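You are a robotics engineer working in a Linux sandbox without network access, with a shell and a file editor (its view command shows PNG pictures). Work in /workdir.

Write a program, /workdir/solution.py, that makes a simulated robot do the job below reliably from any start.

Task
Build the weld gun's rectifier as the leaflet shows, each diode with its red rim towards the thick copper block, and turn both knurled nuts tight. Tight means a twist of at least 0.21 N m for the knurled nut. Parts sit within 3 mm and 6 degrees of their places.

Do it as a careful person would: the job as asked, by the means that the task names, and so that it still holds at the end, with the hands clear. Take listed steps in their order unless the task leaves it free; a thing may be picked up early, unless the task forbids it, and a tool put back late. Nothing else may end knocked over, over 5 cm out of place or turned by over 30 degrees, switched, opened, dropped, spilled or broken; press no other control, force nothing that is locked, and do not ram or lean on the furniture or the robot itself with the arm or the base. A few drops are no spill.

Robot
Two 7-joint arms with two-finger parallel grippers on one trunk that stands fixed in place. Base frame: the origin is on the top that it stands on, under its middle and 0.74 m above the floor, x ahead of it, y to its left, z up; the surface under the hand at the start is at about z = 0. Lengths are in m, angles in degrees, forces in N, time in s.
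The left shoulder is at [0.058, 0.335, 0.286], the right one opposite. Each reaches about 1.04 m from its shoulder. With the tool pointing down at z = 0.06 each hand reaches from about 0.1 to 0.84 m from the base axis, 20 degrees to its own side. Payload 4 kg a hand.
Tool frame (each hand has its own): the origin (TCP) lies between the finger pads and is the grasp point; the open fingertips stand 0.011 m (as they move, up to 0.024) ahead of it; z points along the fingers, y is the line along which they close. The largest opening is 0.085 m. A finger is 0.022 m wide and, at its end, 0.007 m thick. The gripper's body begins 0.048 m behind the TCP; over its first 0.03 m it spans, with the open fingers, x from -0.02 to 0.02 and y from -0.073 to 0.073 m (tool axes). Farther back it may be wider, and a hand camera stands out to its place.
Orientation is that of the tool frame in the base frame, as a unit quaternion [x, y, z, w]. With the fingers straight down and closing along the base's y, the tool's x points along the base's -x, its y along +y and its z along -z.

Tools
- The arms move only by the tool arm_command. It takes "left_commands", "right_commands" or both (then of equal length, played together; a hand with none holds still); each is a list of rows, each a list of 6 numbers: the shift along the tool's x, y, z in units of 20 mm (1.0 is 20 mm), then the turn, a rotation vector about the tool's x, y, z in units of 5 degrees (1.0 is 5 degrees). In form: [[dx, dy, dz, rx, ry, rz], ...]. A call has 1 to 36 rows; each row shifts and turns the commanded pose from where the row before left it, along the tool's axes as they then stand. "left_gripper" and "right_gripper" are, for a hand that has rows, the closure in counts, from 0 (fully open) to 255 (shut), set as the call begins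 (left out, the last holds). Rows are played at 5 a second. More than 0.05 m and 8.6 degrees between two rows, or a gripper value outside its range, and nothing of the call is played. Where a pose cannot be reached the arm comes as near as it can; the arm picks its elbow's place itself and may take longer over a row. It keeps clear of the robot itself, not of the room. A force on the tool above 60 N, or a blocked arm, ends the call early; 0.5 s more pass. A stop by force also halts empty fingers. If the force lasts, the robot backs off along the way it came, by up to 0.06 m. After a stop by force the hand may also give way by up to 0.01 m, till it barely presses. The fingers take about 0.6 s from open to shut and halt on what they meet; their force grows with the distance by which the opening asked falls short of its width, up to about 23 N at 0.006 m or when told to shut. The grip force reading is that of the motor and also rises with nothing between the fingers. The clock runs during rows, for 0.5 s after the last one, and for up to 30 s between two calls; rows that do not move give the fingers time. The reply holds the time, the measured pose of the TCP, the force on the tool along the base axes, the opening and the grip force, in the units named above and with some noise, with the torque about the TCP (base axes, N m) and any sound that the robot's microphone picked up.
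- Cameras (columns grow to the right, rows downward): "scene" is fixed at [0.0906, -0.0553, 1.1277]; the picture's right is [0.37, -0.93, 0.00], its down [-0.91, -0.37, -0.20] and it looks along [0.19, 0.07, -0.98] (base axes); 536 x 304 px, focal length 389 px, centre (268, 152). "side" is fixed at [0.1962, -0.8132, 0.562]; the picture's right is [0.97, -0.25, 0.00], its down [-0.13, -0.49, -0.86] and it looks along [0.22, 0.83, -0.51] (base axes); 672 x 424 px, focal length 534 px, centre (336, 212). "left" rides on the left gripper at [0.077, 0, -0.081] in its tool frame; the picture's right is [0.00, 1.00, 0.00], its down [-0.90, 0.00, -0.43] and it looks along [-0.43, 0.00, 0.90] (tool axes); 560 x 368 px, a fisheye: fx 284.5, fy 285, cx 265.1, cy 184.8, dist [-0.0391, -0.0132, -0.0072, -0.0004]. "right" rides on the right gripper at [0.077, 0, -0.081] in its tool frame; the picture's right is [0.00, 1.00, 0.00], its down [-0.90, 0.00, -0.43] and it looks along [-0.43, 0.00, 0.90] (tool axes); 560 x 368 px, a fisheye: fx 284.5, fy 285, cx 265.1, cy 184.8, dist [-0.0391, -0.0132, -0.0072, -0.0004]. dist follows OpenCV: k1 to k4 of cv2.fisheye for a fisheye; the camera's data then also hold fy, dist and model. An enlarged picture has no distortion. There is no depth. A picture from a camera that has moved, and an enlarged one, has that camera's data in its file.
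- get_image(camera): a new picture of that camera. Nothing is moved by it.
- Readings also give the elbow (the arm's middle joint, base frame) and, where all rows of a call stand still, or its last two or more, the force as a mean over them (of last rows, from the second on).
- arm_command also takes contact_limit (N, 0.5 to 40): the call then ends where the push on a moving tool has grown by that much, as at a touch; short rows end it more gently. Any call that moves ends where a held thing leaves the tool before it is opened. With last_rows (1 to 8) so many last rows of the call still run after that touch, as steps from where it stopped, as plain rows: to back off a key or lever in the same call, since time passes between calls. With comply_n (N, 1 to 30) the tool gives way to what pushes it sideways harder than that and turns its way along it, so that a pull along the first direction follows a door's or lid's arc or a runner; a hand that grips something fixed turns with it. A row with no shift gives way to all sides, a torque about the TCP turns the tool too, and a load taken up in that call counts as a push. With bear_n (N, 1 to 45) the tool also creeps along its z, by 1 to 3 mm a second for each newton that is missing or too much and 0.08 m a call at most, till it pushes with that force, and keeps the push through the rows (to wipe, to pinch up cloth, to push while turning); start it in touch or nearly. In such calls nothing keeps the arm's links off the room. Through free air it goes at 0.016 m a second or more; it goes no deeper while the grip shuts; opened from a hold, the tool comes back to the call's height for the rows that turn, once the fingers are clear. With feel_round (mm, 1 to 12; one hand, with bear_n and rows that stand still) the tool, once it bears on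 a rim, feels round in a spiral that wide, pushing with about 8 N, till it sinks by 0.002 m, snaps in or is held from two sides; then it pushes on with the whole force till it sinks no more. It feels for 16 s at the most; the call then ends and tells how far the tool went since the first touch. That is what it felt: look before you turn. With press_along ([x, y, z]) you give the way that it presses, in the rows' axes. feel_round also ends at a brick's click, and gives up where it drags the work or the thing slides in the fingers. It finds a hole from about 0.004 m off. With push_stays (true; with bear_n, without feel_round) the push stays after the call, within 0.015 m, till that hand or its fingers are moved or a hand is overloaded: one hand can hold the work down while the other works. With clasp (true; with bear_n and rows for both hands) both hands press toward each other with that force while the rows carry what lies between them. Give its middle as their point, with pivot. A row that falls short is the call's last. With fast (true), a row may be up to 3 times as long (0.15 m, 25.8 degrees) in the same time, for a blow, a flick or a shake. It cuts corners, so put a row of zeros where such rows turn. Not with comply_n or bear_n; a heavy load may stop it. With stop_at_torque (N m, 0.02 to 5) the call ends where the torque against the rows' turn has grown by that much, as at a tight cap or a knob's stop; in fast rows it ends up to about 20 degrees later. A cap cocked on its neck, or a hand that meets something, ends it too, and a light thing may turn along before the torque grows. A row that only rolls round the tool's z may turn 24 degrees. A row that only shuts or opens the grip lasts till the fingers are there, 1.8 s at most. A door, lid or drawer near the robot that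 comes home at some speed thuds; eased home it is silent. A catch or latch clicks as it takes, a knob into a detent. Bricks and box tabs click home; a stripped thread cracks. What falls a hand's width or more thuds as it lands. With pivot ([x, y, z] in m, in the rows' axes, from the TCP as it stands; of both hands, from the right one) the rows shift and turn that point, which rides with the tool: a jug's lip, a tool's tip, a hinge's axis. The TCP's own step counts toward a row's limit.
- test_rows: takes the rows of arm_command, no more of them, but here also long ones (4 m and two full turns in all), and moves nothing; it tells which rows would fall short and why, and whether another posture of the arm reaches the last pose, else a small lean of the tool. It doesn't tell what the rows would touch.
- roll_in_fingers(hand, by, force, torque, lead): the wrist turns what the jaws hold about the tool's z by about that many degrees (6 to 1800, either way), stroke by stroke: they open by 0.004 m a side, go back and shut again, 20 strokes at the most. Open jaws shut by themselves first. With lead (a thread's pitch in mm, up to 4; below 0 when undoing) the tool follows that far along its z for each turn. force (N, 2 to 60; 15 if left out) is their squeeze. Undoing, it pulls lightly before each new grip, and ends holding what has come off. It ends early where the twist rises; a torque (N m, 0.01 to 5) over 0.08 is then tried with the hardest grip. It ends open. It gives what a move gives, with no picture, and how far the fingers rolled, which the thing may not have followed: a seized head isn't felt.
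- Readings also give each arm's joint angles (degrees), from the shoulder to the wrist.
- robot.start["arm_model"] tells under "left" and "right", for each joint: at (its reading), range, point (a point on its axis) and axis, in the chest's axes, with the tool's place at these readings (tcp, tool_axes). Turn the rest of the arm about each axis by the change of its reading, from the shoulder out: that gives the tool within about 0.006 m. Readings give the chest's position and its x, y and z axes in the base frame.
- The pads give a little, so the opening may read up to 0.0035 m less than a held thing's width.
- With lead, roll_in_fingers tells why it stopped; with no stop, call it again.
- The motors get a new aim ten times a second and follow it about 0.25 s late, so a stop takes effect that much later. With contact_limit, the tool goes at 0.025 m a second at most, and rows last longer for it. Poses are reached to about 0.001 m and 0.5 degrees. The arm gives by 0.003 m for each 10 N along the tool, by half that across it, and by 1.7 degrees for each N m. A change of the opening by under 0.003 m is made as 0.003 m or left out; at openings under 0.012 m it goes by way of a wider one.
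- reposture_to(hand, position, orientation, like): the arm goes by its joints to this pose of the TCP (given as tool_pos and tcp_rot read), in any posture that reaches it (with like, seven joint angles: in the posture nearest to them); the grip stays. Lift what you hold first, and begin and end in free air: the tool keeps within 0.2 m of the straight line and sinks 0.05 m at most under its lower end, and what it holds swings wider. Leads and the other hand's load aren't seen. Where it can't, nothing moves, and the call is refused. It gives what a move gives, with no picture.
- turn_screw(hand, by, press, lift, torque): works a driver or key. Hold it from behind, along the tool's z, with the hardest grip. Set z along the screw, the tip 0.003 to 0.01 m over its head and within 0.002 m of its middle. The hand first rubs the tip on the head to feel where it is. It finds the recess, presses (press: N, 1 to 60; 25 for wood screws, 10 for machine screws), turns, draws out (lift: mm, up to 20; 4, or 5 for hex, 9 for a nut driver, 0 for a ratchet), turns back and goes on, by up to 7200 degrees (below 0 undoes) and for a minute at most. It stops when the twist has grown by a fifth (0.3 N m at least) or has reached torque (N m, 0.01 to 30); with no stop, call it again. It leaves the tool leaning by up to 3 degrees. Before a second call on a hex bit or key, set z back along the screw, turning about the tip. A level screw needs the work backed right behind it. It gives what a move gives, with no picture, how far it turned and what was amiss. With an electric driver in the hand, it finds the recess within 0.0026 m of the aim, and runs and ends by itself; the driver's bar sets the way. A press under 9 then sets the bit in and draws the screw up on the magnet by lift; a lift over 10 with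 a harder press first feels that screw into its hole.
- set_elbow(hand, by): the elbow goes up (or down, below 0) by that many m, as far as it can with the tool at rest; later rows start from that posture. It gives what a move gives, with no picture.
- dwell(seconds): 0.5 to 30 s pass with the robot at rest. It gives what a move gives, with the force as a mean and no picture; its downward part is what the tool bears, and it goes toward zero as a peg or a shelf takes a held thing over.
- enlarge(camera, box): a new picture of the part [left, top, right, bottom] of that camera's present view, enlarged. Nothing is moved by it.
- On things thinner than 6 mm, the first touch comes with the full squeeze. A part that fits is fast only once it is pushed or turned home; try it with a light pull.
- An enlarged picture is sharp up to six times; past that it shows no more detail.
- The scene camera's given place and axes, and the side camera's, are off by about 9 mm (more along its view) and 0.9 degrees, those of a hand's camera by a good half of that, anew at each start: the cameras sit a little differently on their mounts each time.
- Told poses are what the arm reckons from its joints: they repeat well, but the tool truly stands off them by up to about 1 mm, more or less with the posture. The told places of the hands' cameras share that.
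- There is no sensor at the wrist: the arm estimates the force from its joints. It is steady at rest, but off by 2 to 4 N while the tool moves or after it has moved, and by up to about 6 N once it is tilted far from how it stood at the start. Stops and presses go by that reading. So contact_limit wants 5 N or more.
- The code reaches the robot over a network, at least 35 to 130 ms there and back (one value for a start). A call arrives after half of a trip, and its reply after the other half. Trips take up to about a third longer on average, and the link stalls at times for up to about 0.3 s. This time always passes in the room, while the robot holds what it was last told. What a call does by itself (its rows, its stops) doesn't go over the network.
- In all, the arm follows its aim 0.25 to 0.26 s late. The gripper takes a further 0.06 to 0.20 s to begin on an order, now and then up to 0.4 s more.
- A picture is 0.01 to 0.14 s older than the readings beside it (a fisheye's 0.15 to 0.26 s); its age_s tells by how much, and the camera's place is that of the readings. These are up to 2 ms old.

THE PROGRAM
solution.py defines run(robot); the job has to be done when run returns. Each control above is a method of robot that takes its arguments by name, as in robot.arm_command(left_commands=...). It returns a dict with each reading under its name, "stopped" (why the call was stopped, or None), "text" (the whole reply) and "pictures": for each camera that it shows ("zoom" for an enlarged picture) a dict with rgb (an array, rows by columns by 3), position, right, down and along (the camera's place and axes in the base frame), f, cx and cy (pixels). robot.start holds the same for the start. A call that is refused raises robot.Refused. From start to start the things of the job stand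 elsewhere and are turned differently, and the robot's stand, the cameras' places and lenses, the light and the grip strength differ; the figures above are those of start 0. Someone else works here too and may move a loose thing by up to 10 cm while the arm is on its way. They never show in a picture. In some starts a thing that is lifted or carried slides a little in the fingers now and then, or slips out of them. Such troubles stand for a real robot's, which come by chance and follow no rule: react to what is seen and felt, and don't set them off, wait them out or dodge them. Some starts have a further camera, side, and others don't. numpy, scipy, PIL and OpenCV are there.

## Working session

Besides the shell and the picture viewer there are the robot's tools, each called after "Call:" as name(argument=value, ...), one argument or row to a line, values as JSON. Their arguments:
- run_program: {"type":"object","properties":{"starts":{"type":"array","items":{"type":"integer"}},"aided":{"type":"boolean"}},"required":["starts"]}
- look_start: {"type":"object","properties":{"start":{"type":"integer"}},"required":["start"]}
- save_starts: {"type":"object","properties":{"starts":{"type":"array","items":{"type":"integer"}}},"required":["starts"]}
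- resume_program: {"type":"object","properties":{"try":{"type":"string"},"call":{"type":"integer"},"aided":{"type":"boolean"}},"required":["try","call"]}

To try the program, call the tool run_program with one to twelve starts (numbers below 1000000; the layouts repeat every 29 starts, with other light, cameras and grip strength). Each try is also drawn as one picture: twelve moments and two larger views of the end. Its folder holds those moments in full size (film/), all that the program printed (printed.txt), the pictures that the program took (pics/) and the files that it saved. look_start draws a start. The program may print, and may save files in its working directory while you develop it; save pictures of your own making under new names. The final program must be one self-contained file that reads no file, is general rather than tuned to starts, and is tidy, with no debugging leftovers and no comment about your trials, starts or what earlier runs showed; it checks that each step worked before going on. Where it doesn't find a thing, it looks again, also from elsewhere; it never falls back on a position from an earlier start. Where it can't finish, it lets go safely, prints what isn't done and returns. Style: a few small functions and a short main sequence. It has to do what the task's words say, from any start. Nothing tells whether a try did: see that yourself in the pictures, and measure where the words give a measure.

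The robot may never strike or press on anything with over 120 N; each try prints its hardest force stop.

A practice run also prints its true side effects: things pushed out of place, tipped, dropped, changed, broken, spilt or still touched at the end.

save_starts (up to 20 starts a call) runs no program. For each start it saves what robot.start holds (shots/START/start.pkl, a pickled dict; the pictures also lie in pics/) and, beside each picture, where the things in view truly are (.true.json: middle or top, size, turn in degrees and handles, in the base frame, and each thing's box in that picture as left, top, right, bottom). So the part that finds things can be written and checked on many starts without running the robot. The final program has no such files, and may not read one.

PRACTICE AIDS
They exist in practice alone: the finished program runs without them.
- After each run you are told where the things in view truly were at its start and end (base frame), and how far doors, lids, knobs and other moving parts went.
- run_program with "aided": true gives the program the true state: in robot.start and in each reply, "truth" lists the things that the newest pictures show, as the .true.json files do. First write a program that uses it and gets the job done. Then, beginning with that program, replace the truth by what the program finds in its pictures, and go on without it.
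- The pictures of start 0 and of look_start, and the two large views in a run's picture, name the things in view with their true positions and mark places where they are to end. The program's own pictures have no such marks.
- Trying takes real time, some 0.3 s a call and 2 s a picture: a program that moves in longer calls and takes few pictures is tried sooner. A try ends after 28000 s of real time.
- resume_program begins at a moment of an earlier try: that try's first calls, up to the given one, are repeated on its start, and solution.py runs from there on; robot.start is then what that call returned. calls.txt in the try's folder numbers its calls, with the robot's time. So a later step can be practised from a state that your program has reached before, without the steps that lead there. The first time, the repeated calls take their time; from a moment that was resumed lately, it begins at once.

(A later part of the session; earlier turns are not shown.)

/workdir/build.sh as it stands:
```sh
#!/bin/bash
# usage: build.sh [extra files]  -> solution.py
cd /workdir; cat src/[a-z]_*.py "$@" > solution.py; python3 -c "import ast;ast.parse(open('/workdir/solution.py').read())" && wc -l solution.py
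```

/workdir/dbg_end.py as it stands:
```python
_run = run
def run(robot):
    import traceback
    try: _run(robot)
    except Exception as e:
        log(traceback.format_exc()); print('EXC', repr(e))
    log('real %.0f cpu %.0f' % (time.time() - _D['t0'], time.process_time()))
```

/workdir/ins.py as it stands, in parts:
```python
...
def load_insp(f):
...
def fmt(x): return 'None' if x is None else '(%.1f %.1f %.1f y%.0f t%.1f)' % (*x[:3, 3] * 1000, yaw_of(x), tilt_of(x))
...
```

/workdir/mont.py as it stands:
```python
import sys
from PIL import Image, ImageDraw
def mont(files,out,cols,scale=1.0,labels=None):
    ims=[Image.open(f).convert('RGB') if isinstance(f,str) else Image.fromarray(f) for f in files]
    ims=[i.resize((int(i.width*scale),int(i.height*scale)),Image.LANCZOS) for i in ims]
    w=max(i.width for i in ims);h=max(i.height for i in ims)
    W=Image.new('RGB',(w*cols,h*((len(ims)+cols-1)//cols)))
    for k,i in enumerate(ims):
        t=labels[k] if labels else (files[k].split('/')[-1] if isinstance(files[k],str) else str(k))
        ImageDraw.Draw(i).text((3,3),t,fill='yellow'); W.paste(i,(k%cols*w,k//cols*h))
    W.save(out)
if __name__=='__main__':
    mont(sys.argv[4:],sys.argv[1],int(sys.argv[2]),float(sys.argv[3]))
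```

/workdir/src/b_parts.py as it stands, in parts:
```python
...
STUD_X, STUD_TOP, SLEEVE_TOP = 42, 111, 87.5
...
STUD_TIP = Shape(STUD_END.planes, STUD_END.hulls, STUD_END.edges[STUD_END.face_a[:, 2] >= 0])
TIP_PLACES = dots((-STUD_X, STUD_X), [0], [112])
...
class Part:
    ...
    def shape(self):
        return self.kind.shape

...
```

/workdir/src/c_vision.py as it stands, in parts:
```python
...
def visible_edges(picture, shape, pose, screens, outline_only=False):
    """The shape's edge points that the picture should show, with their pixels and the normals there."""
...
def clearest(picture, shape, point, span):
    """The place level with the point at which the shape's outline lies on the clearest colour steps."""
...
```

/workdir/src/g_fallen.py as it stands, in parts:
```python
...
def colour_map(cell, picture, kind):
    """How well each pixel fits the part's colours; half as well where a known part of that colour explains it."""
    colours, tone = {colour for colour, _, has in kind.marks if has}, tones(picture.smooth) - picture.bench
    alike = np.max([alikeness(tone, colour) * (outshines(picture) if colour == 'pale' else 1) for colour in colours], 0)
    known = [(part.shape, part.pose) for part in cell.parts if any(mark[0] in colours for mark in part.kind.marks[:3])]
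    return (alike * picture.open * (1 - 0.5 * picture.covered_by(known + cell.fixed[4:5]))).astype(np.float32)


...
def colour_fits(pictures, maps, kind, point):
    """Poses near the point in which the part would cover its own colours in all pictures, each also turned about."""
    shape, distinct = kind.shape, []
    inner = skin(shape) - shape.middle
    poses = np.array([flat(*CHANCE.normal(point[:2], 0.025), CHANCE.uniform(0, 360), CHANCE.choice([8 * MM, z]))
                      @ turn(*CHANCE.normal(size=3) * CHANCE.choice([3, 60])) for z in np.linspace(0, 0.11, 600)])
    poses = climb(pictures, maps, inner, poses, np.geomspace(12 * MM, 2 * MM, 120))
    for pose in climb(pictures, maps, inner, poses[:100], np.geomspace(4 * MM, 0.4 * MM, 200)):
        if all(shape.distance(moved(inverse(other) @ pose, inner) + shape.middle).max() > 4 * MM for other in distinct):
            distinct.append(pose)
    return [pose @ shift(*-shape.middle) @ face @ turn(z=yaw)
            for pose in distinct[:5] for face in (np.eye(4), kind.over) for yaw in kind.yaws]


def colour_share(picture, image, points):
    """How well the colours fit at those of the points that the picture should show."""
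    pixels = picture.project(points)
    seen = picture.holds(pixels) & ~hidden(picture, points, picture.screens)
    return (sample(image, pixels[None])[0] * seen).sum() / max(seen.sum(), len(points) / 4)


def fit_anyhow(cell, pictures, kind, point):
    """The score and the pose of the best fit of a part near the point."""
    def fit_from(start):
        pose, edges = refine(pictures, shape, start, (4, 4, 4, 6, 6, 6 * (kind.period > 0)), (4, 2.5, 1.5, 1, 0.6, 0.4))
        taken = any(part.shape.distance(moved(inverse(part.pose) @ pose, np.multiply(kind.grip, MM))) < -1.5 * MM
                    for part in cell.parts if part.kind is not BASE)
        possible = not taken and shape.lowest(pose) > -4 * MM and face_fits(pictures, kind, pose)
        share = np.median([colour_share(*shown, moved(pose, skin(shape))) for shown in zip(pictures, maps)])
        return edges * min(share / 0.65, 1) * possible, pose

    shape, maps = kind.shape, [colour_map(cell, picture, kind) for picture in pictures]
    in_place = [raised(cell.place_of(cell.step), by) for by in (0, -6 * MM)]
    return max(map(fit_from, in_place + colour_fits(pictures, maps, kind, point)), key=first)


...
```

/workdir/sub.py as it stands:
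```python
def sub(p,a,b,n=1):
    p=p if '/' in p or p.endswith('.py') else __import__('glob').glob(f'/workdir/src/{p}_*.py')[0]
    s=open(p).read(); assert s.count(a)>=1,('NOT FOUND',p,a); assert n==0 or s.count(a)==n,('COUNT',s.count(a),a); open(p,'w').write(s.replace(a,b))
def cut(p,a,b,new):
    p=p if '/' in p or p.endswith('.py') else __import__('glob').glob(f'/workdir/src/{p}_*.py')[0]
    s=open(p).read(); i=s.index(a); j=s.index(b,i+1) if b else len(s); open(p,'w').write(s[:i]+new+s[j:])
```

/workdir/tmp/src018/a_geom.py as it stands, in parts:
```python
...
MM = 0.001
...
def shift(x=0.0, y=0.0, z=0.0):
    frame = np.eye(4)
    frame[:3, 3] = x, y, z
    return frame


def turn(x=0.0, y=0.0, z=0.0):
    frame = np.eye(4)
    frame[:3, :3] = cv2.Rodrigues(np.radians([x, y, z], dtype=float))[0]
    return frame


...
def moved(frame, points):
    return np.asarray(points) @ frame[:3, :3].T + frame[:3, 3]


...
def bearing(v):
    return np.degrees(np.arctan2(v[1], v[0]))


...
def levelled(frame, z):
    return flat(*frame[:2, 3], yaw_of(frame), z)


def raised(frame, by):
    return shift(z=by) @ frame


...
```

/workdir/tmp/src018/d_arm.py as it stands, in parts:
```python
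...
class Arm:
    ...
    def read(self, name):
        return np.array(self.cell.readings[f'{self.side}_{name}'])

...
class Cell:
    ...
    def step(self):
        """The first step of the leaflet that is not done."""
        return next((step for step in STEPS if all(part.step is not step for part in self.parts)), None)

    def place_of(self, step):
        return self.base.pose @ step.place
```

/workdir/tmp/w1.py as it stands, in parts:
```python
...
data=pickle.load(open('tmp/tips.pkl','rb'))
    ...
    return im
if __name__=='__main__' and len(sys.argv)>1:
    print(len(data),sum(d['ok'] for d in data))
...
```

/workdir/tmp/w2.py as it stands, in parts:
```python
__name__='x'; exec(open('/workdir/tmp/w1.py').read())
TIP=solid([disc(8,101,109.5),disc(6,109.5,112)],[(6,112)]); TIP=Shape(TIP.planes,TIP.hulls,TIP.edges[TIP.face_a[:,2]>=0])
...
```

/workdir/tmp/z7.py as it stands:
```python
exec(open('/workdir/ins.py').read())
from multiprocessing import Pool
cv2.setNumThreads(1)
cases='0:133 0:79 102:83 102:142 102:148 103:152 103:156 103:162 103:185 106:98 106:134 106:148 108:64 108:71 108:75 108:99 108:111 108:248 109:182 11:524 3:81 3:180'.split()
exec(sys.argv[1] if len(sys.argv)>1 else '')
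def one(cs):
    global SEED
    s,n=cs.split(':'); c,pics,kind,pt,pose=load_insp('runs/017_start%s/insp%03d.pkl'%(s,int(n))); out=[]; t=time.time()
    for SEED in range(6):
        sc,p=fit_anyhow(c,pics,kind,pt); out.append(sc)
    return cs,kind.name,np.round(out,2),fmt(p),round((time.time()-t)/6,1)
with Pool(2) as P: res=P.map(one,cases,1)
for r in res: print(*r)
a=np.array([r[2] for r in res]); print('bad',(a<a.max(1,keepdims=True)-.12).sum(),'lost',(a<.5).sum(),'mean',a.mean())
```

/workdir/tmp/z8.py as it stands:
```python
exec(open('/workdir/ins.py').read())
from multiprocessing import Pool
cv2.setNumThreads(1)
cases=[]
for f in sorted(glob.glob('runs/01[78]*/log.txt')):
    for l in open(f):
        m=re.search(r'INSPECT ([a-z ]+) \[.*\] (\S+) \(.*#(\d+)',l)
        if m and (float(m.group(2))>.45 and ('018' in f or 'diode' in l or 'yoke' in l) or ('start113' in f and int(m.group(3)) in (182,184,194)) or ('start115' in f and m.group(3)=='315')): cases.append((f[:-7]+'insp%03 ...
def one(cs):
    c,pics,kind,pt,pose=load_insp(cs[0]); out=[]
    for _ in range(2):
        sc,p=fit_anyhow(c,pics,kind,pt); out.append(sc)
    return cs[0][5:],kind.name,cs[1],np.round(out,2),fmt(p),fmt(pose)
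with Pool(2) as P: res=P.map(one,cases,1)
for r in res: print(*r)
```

```bash
cd /workdir && grep -n -B12 -A8 '#187' runs/018_start119/log.txt | sed -E 's/ d \[[^]]*\]//; s/  +/ /g' | cut -c1-130; cat > tmp/y2.py <<'EOF'
exec(open('/workdir/ins.py').read())
c,pics,kind,point,pose=load_insp(sys.argv[1])
ims=[]
for p in pics:
    im=p.smooth.clip(0,255).astype(np.uint8).copy(); m=colour_map(c,p,kind)
    for u in visible_edges(p,kind.shape,pose,p.screens)[1]: cv2.circle(im,tuple(int(x+.5) for x in u),1,(255,0,255),-1)
    k=380/im.shape[0]; f=lambda a:cv2.resize(a,(int(im.shape[1]*k),380))
    ims.append(np.vstack([f(im),f(np.dstack([m*255]*3).astype(np.uint8))]))
cv2.imwrite('tmp/o.png',np.hstack(ims)[...,::-1])
EOF
python3 tmp/y2.py runs/018_start119/insp187.pkl
```

```text
312-777 see l yoke (321.7 101.5 87.2 y39.1 t0.5) score 0.87 #184
313-777 PICK knurled nut right (298.3 -105.5 27.6 y45.0 t0.0) lean 0 0.012 
314-787 go l (658.4 330.0 724.1 y0.0 t62.0) elbow 0.01 [16 8 23 51 -8 60 4] 
315-793 go r (298.3 -105.5 107.6 y45.0 t0.0) elbow 0.04 [ 60 22 22 125 -14 35 17] 
316-793 see r knurled nut (298.0 -104.8 -0.0 y45.0 t0.0) score 0.98 #185
317-794 see r knurled nut (298.1 -104.9 -0.1 y45.0 t0.0) score 1.00 #186
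318-804 grip r knurled nut 28.000 (298.2 -105.4 27.5 y45.0 t0.1) [ 0. 1.8 -0.4] 
319-806 TROUBLE the knurled nut did not come up 
320-812 go r (336.4 -69.5 290.0 y43.3 t0.0) elbow 0.02 [62 11 23 98 -4 72 5] 
321-816 go r (260.7 -67.2 180.0 y133.8 t0.0) elbow 0.01 [ 59 13 8 118 -2 49 84] 
322-820 go r (332.8 -68.7 180.0 y43.8 t0.0) elbow 0.04 [ 64 19 27 111 -11 52 12] 
323-827 go r (281.7 -153.0 180.0 y-106.2 t0.0) elbow 0.05 [ 89 10 58 127 -11 48 -130] 
324:827 INSPECT knurled nut [ 296. -104. 10.] 0.723 (296.3 -103.2 0.6 y-117.6 t0.7) #187
325-838 go r (277.1 128.2 240.0 y148.9 t0.0) elbow 0.02 [60 30 -7 78 4 72 81] 
326-838 see r tie plate (320.1 101.3 0.0 y38.8 t0.0) score 0.52 #188
327-838 PICK knurled nut right (296.3 -103.2 27.6 y47.4 t0.0) lean 0 0.012 
328-847 go r (296.3 -103.2 107.6 y47.4 t0.0) elbow 0.03 [ 57 22 17 125 -12 35 16] 
329-847 see r knurled nut (296.1 -103.2 -0.0 y47.4 t0.0) score 0.98 #189
330-849 see r knurled nut (296.3 -102.9 -0.0 y47.4 t0.0) score 0.98 #190
331-856 grip r knurled nut 28.000 (296.3 -102.7 27.7 y47.6 t0.6) [0.5 1.4 0. ] 
332-857 see r knurled nut (295.2 -101.9 29.5 y47.4 t0.5) score 0.98 #191
```

View /workdir/tmp/o.png

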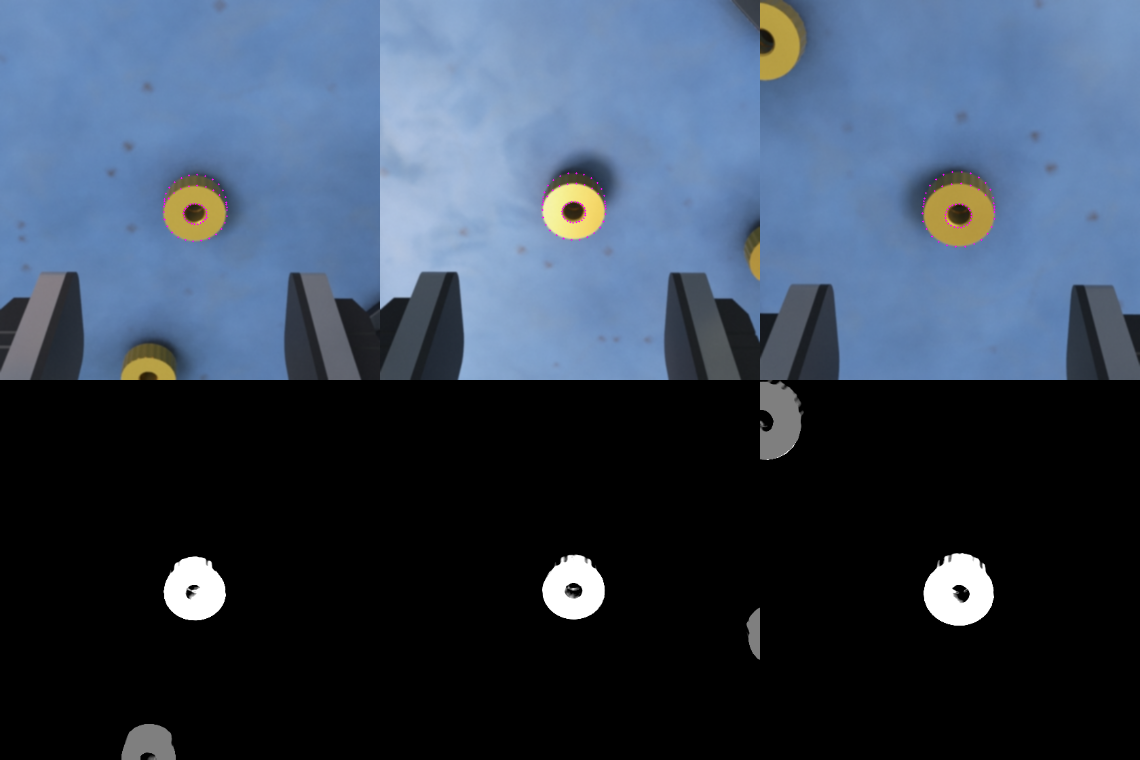

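```bash
cd /workdir && python3 - <<'EOF'
from sub import *
sub('g','''    return [pose @ shift(*-shape.middle) @ face @ turn(z=yaw)
            for pose in distinct[:5] for face in (np.eye(4), kind.over) for yaw in kind.yaws]''',
'''    centred = [pose @ shift(*-shape.middle[:2]) for pose in distinct[:8]]
    centred += [levelled(pose, shape.middle[2]) for pose in centred[:3]]
    return [pose @ shift(z=-shape.middle[2]) @ face @ turn(z=yaw)
            for pose in centred for face in (np.eye(4), kind.over) for yaw in kind.yaws]''')
EOF
sed -i 's/range(2):/range(4):/' tmp/z8.py; time python3 tmp/z8.py | grep -v start113; sed -i 's/range(6)/range(3)/; s#/6,1#/3,1#' tmp/z7.py; python3 tmp/z7.py
```

```text
017_start0/insp133.pkl turned diode 0.71 [0.74 0.75 0.73 0.75] (484.4 32.6 1.5 y-58 t1.7) (485.3 32.2 0.5 y143 t3.8)
017_start106/insp148.pkl diode 0.836 [0.91 0.92 0.91 0.91] (308.8 365.1 0.2 y-152 t0.2) (308.6 365.3 0.6 y122 t1.6)
017_start108/insp248.pkl diode 0.779 [0.92 0.92 0.91 0.91] (116.2 95.7 17.6 y-23 t0.5) (115.8 95.9 17.8 y-1 t1.8)
017_start109/insp182.pkl diode 0.473 [0.79 0.79 0.79 0.79] (538.5 -220.6 16.2 y120 t1.0) (538.3 -218.2 18.8 y30 t11.9)
017_start11/insp524.pkl diode 0.632 [0.87 0.88 0.88 0.87] (354.8 55.2 17.0 y168 t0.4) (355.4 55.1 17.6 y-107 t5.1)
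018_start110/insp127.pkl thin copper plate 0.5 [0.37 0.51 0.52 0.45] (338.1 103.9 75.1 y42 t15.7) (338.8 103.6 77.5 y41 t17.5)
018_start115/insp315.pkl yoke 0.0 [0.85 0.85 0.86 0.85] (904.7 67.4 -0.1 y157 t0.4) (663.1 -155.8 88.0 y172 t0.0)
018_start118/insp105.pkl diode 0.956 [0.95 0.96 0.96 0.95] (134.8 64.6 0.5 y171 t0.5) (134.8 64.6 0.5 y20 t0.5)
018_start118/insp161.pkl turned diode 0.688 [0.77 0.74 0.73 0.75] (431.6 -200.8 1.2 y-130 t0.4) (431.6 -200.8 1.3 y-58 t1.5)
018_start119/insp187.pkl knurled nut 0.723 [0.72 0.68 0.73 0.73] (296.4 -103.3 0.5 y-27 t0.5) (296.3 -103.2 0.6 y-118 t0.7)
018_start121/insp125.pkl thin copper plate 0.738 [0.74 0.74 0.74 0.74] (265.6 379.1 -0.3 y32 t0.2) (265.6 379.1 -0.3 y32 t0.2)
0:133 turned diode [0.74 0.75 0.73] (485.1 32.3 1.6 y150 t3.0) 2.7
0:79 thin copper plate [0.85 0.85 0.86] (313.4 455.6 -0.1 y20 t0.3) 4.0
102:83 sleeve [0.84 0.82 0.84] (378.9 -76.3 87.7 y53 t179.9) 2.1
102:142 thin copper plate [0.75 0.75 0.75] (319.8 51.4 -0.7 y4 t0.6) 4.6
102:148 thin copper plate [0.8  0.79 0.79] (341.8 9.8 11.7 y165 t174.2) 4.8
103:152 insulating board [0.86 0.87 0.87] (393.4 247.4 8.7 y90 t19.3) 2.6
103:156 insulating board [0.92 0.92 0.92] (296.5 252.1 3.9 y-94 t179.8) 2.5
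103:162 insulating board [0.96 0.96 0.96] (127.3 97.5 1.2 y-170 t0.4) 2.8
103:185 thin copper plate [0.75 0.75 0.75] (56.5 149.5 18.3 y24 t0.1) 4.3
106:98 thin copper plate [0.42 0.42 0.73] (410.6 386.8 0.5 y-157 t0.4) 4.0
106:134 thin copper plate [0.67 0.67 0.68] (331.5 200.3 0.2 y-172 t0.3) 3.8
106:148 diode [0.91 0.91 0.91] (308.8 365.0 0.2 y8 t0.4) 2.5
108:64 sleeve [0.77 0.76 0.77] (202.7 194.4 8.0 y98 t90.0) 1.7
108:71 sleeve [0.88 0.86 0.83] (419.2 75.7 7.2 y165 t90.0) 1.8
108:75 sleeve [0.83 0.82 0.82] (430.8 174.0 6.9 y165 t90.4) 1.6
108:99 insulating board [0.75 0.75 0.75] (427.2 249.7 14.9 y90 t0.2) 2.2
108:111 thin copper plate [0.77 0.77 0.76] (325.4 231.4 0.1 y-71 t0.4) 3.6
108:248 diode [0.92 0.91 0.91] (116.1 95.6 17.6 y-172 t0.6) 2.5
109:182 diode [0.79 0.79 0.79] (538.5 -220.6 16.2 y120 t1.0) 2.5
11:524 diode [0.88 0.9  0.88] (354.9 55.3 16.9 y152 t0.9) 2.6
3:81 thin copper plate [0.7 0.7 0.7] (218.6 387.9 0.1 y145 t0.6) 3.7
3:180 thin copper plate [0.73 0.73 0.73] (218.6 388.1 0.4 y145 t0.2) 3.6
bad 2 lost 2 mean 0.7980303030303029
real	1m57.958s
user	3m38.452s
sys	0m1.213s
```

```bash
cd /workdir && python3 tmp/y2.py runs/017_start106/insp098.pkl; cp tmp/o.png tmp/o1.png; python3 tmp/y2.py runs/018_start110/insp127.pkl; python3 mont.py tmp/o2.png 2 0.6 tmp/o1.png tmp/o.png; cat > tmp/y3.py <<'EOF'
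exec(open('/workdir/ins.py').read())
c,pics,kind,pt,pose=load_insp('runs/017_start106/insp098.pkl'); print(pt)
for _ in range(6):
    sc,p=fit_anyhow(c,pics,kind,pt); print(round(sc,2),fmt(p))
EOF
python3 tmp/y3.py
```

```text
[0.376 0.352 0.01 ]
0.73 (410.6 386.8 0.5 y-157 t0.4)
0.73 (410.6 386.8 0.5 y-157 t0.4)
0.75 (410.4 386.8 0.1 y-157 t0.4)
0.73 (410.6 386.8 0.5 y-157 t0.4)
0.74 (410.6 386.8 0.5 y-157 t0.4)
0.76 (410.5 386.8 0.1 y-157 t0.4)
```

View /workdir/tmp/o2.png

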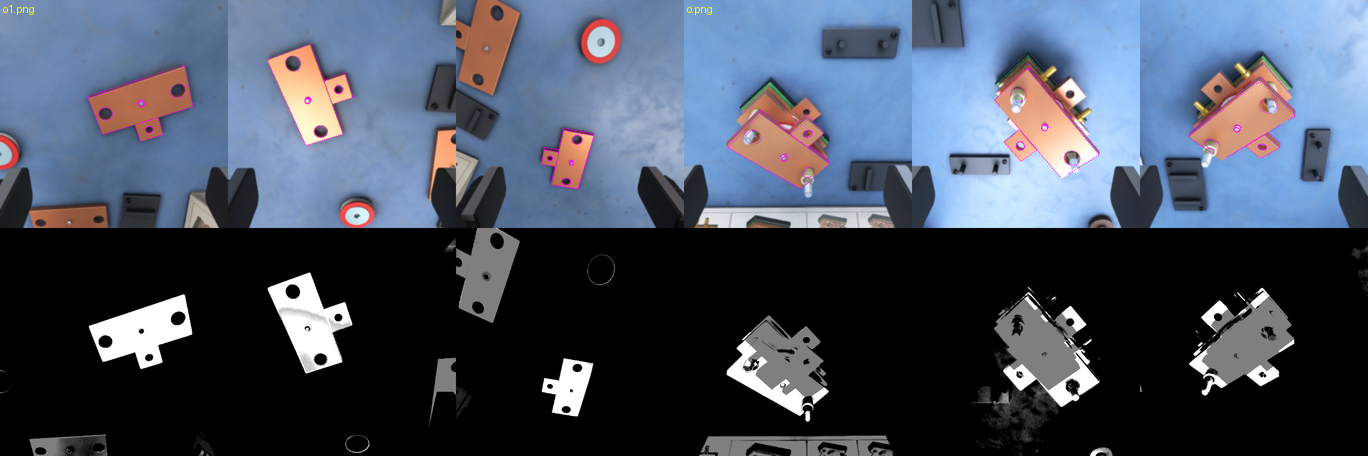

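```bash
cd /workdir && python3 - <<'EOF'
from sub import *
sub('g','''    in_place = [raised(cell.place_of(cell.step), by) for by in (0, -6 * MM)]
    return max(map(fit_from, in_place + colour_fits(pictures, maps, kind, point)), key=first)''',
'''    return max(map(fit_from, stack_poses(cell) + colour_fits(pictures, maps, kind, point)), key=first)''')
sub('g','''def colour_share(''','''def stack_poses(cell):
    """Poses that the next part may have on the stack: in its place, further down its thread, or caught on its guide."""
    place, gate = cell.place_of(cell.step), cell.step.gate
    return [levelled(place, z) @ turn(y=pitch) for z, pitch in (
        (place[2, 3], 0), (place[2, 3] - 6 * MM, 0), (gate, 0), (gate - 11 * MM, 17), (gate - 11 * MM, -17))]


def colour_share(''')
EOF
cat > tmp/y3.py <<'EOF'
exec(open('/workdir/ins.py').read())
c,pics,kind,pt,pose=load_insp('runs/018_start110/insp127.pkl'); print(pt)
for _ in range(3):
    sc,p=fit_anyhow(c,pics,kind,pt); print(round(sc,2),fmt(p))
exec(open('/workdir/tmp/w1.py').read().replace("__name__=='__main__'","False"))
for d in data[::12]:
    p=d['pic']; tips=moved(d['prior'],TIP_PLACES); eye=p.frame[:3,3]
    rays = np.array([clearest(p, STUD_TIP, tip, 3.5 * MM) for tip in tips]) - eye
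    a, b = eye + rays * 2 * STUD_X * MM / np.linalg.norm(rays[1] - rays[0])
    print(d['run'],fmt(d['prior']),(a+b)/2*1000,round(bearing(b-a),1))
EOF
python3 tmp/y3.py; ./build.sh dbg.py dbg_end.py
```

```text
[0.323 0.124 0.05 ]
0.48 (338.8 103.6 77.6 y41 t17.5)
0.53 (338.8 103.6 77.6 y41 t17.5)
0.51 (338.4 103.3 77.0 y41 t15.6)
110 (328.3 116.3 0.0 y39 t0.0) [328.813 116.498 113.068] 38.7
112 (188.0 -240.7 0.0 y99 t0.0) [ 188.088 -240.663  111.51 ] 99.2
114 (629.0 -110.3 0.0 y7 t0.0) [ 628.311 -110.7    111.332] 7.2
115 (663.7 -156.4 0.0 y172 t0.0) [ 662.073 -156.048  110.674] 172.3
115 (662.8 -155.8 0.0 y172 t0.0) [ 662.161 -155.864  110.174] 172.3
115 (663.9 -156.8 0.0 y172 t0.0) [ 662.002 -156.035  110.236] 172.3
118 (182.8 -7.1 0.0 y174 t0.0) [182.492  -7.348 112.235] 174.5
119 (320.3 100.2 0.0 y38 t0.0) [320.502 100.264 111.856] 38.6
121 (343.9 49.1 0.0 y0 t0.0) [343.709  48.162 113.154] 1.5
1989 solution.py
```

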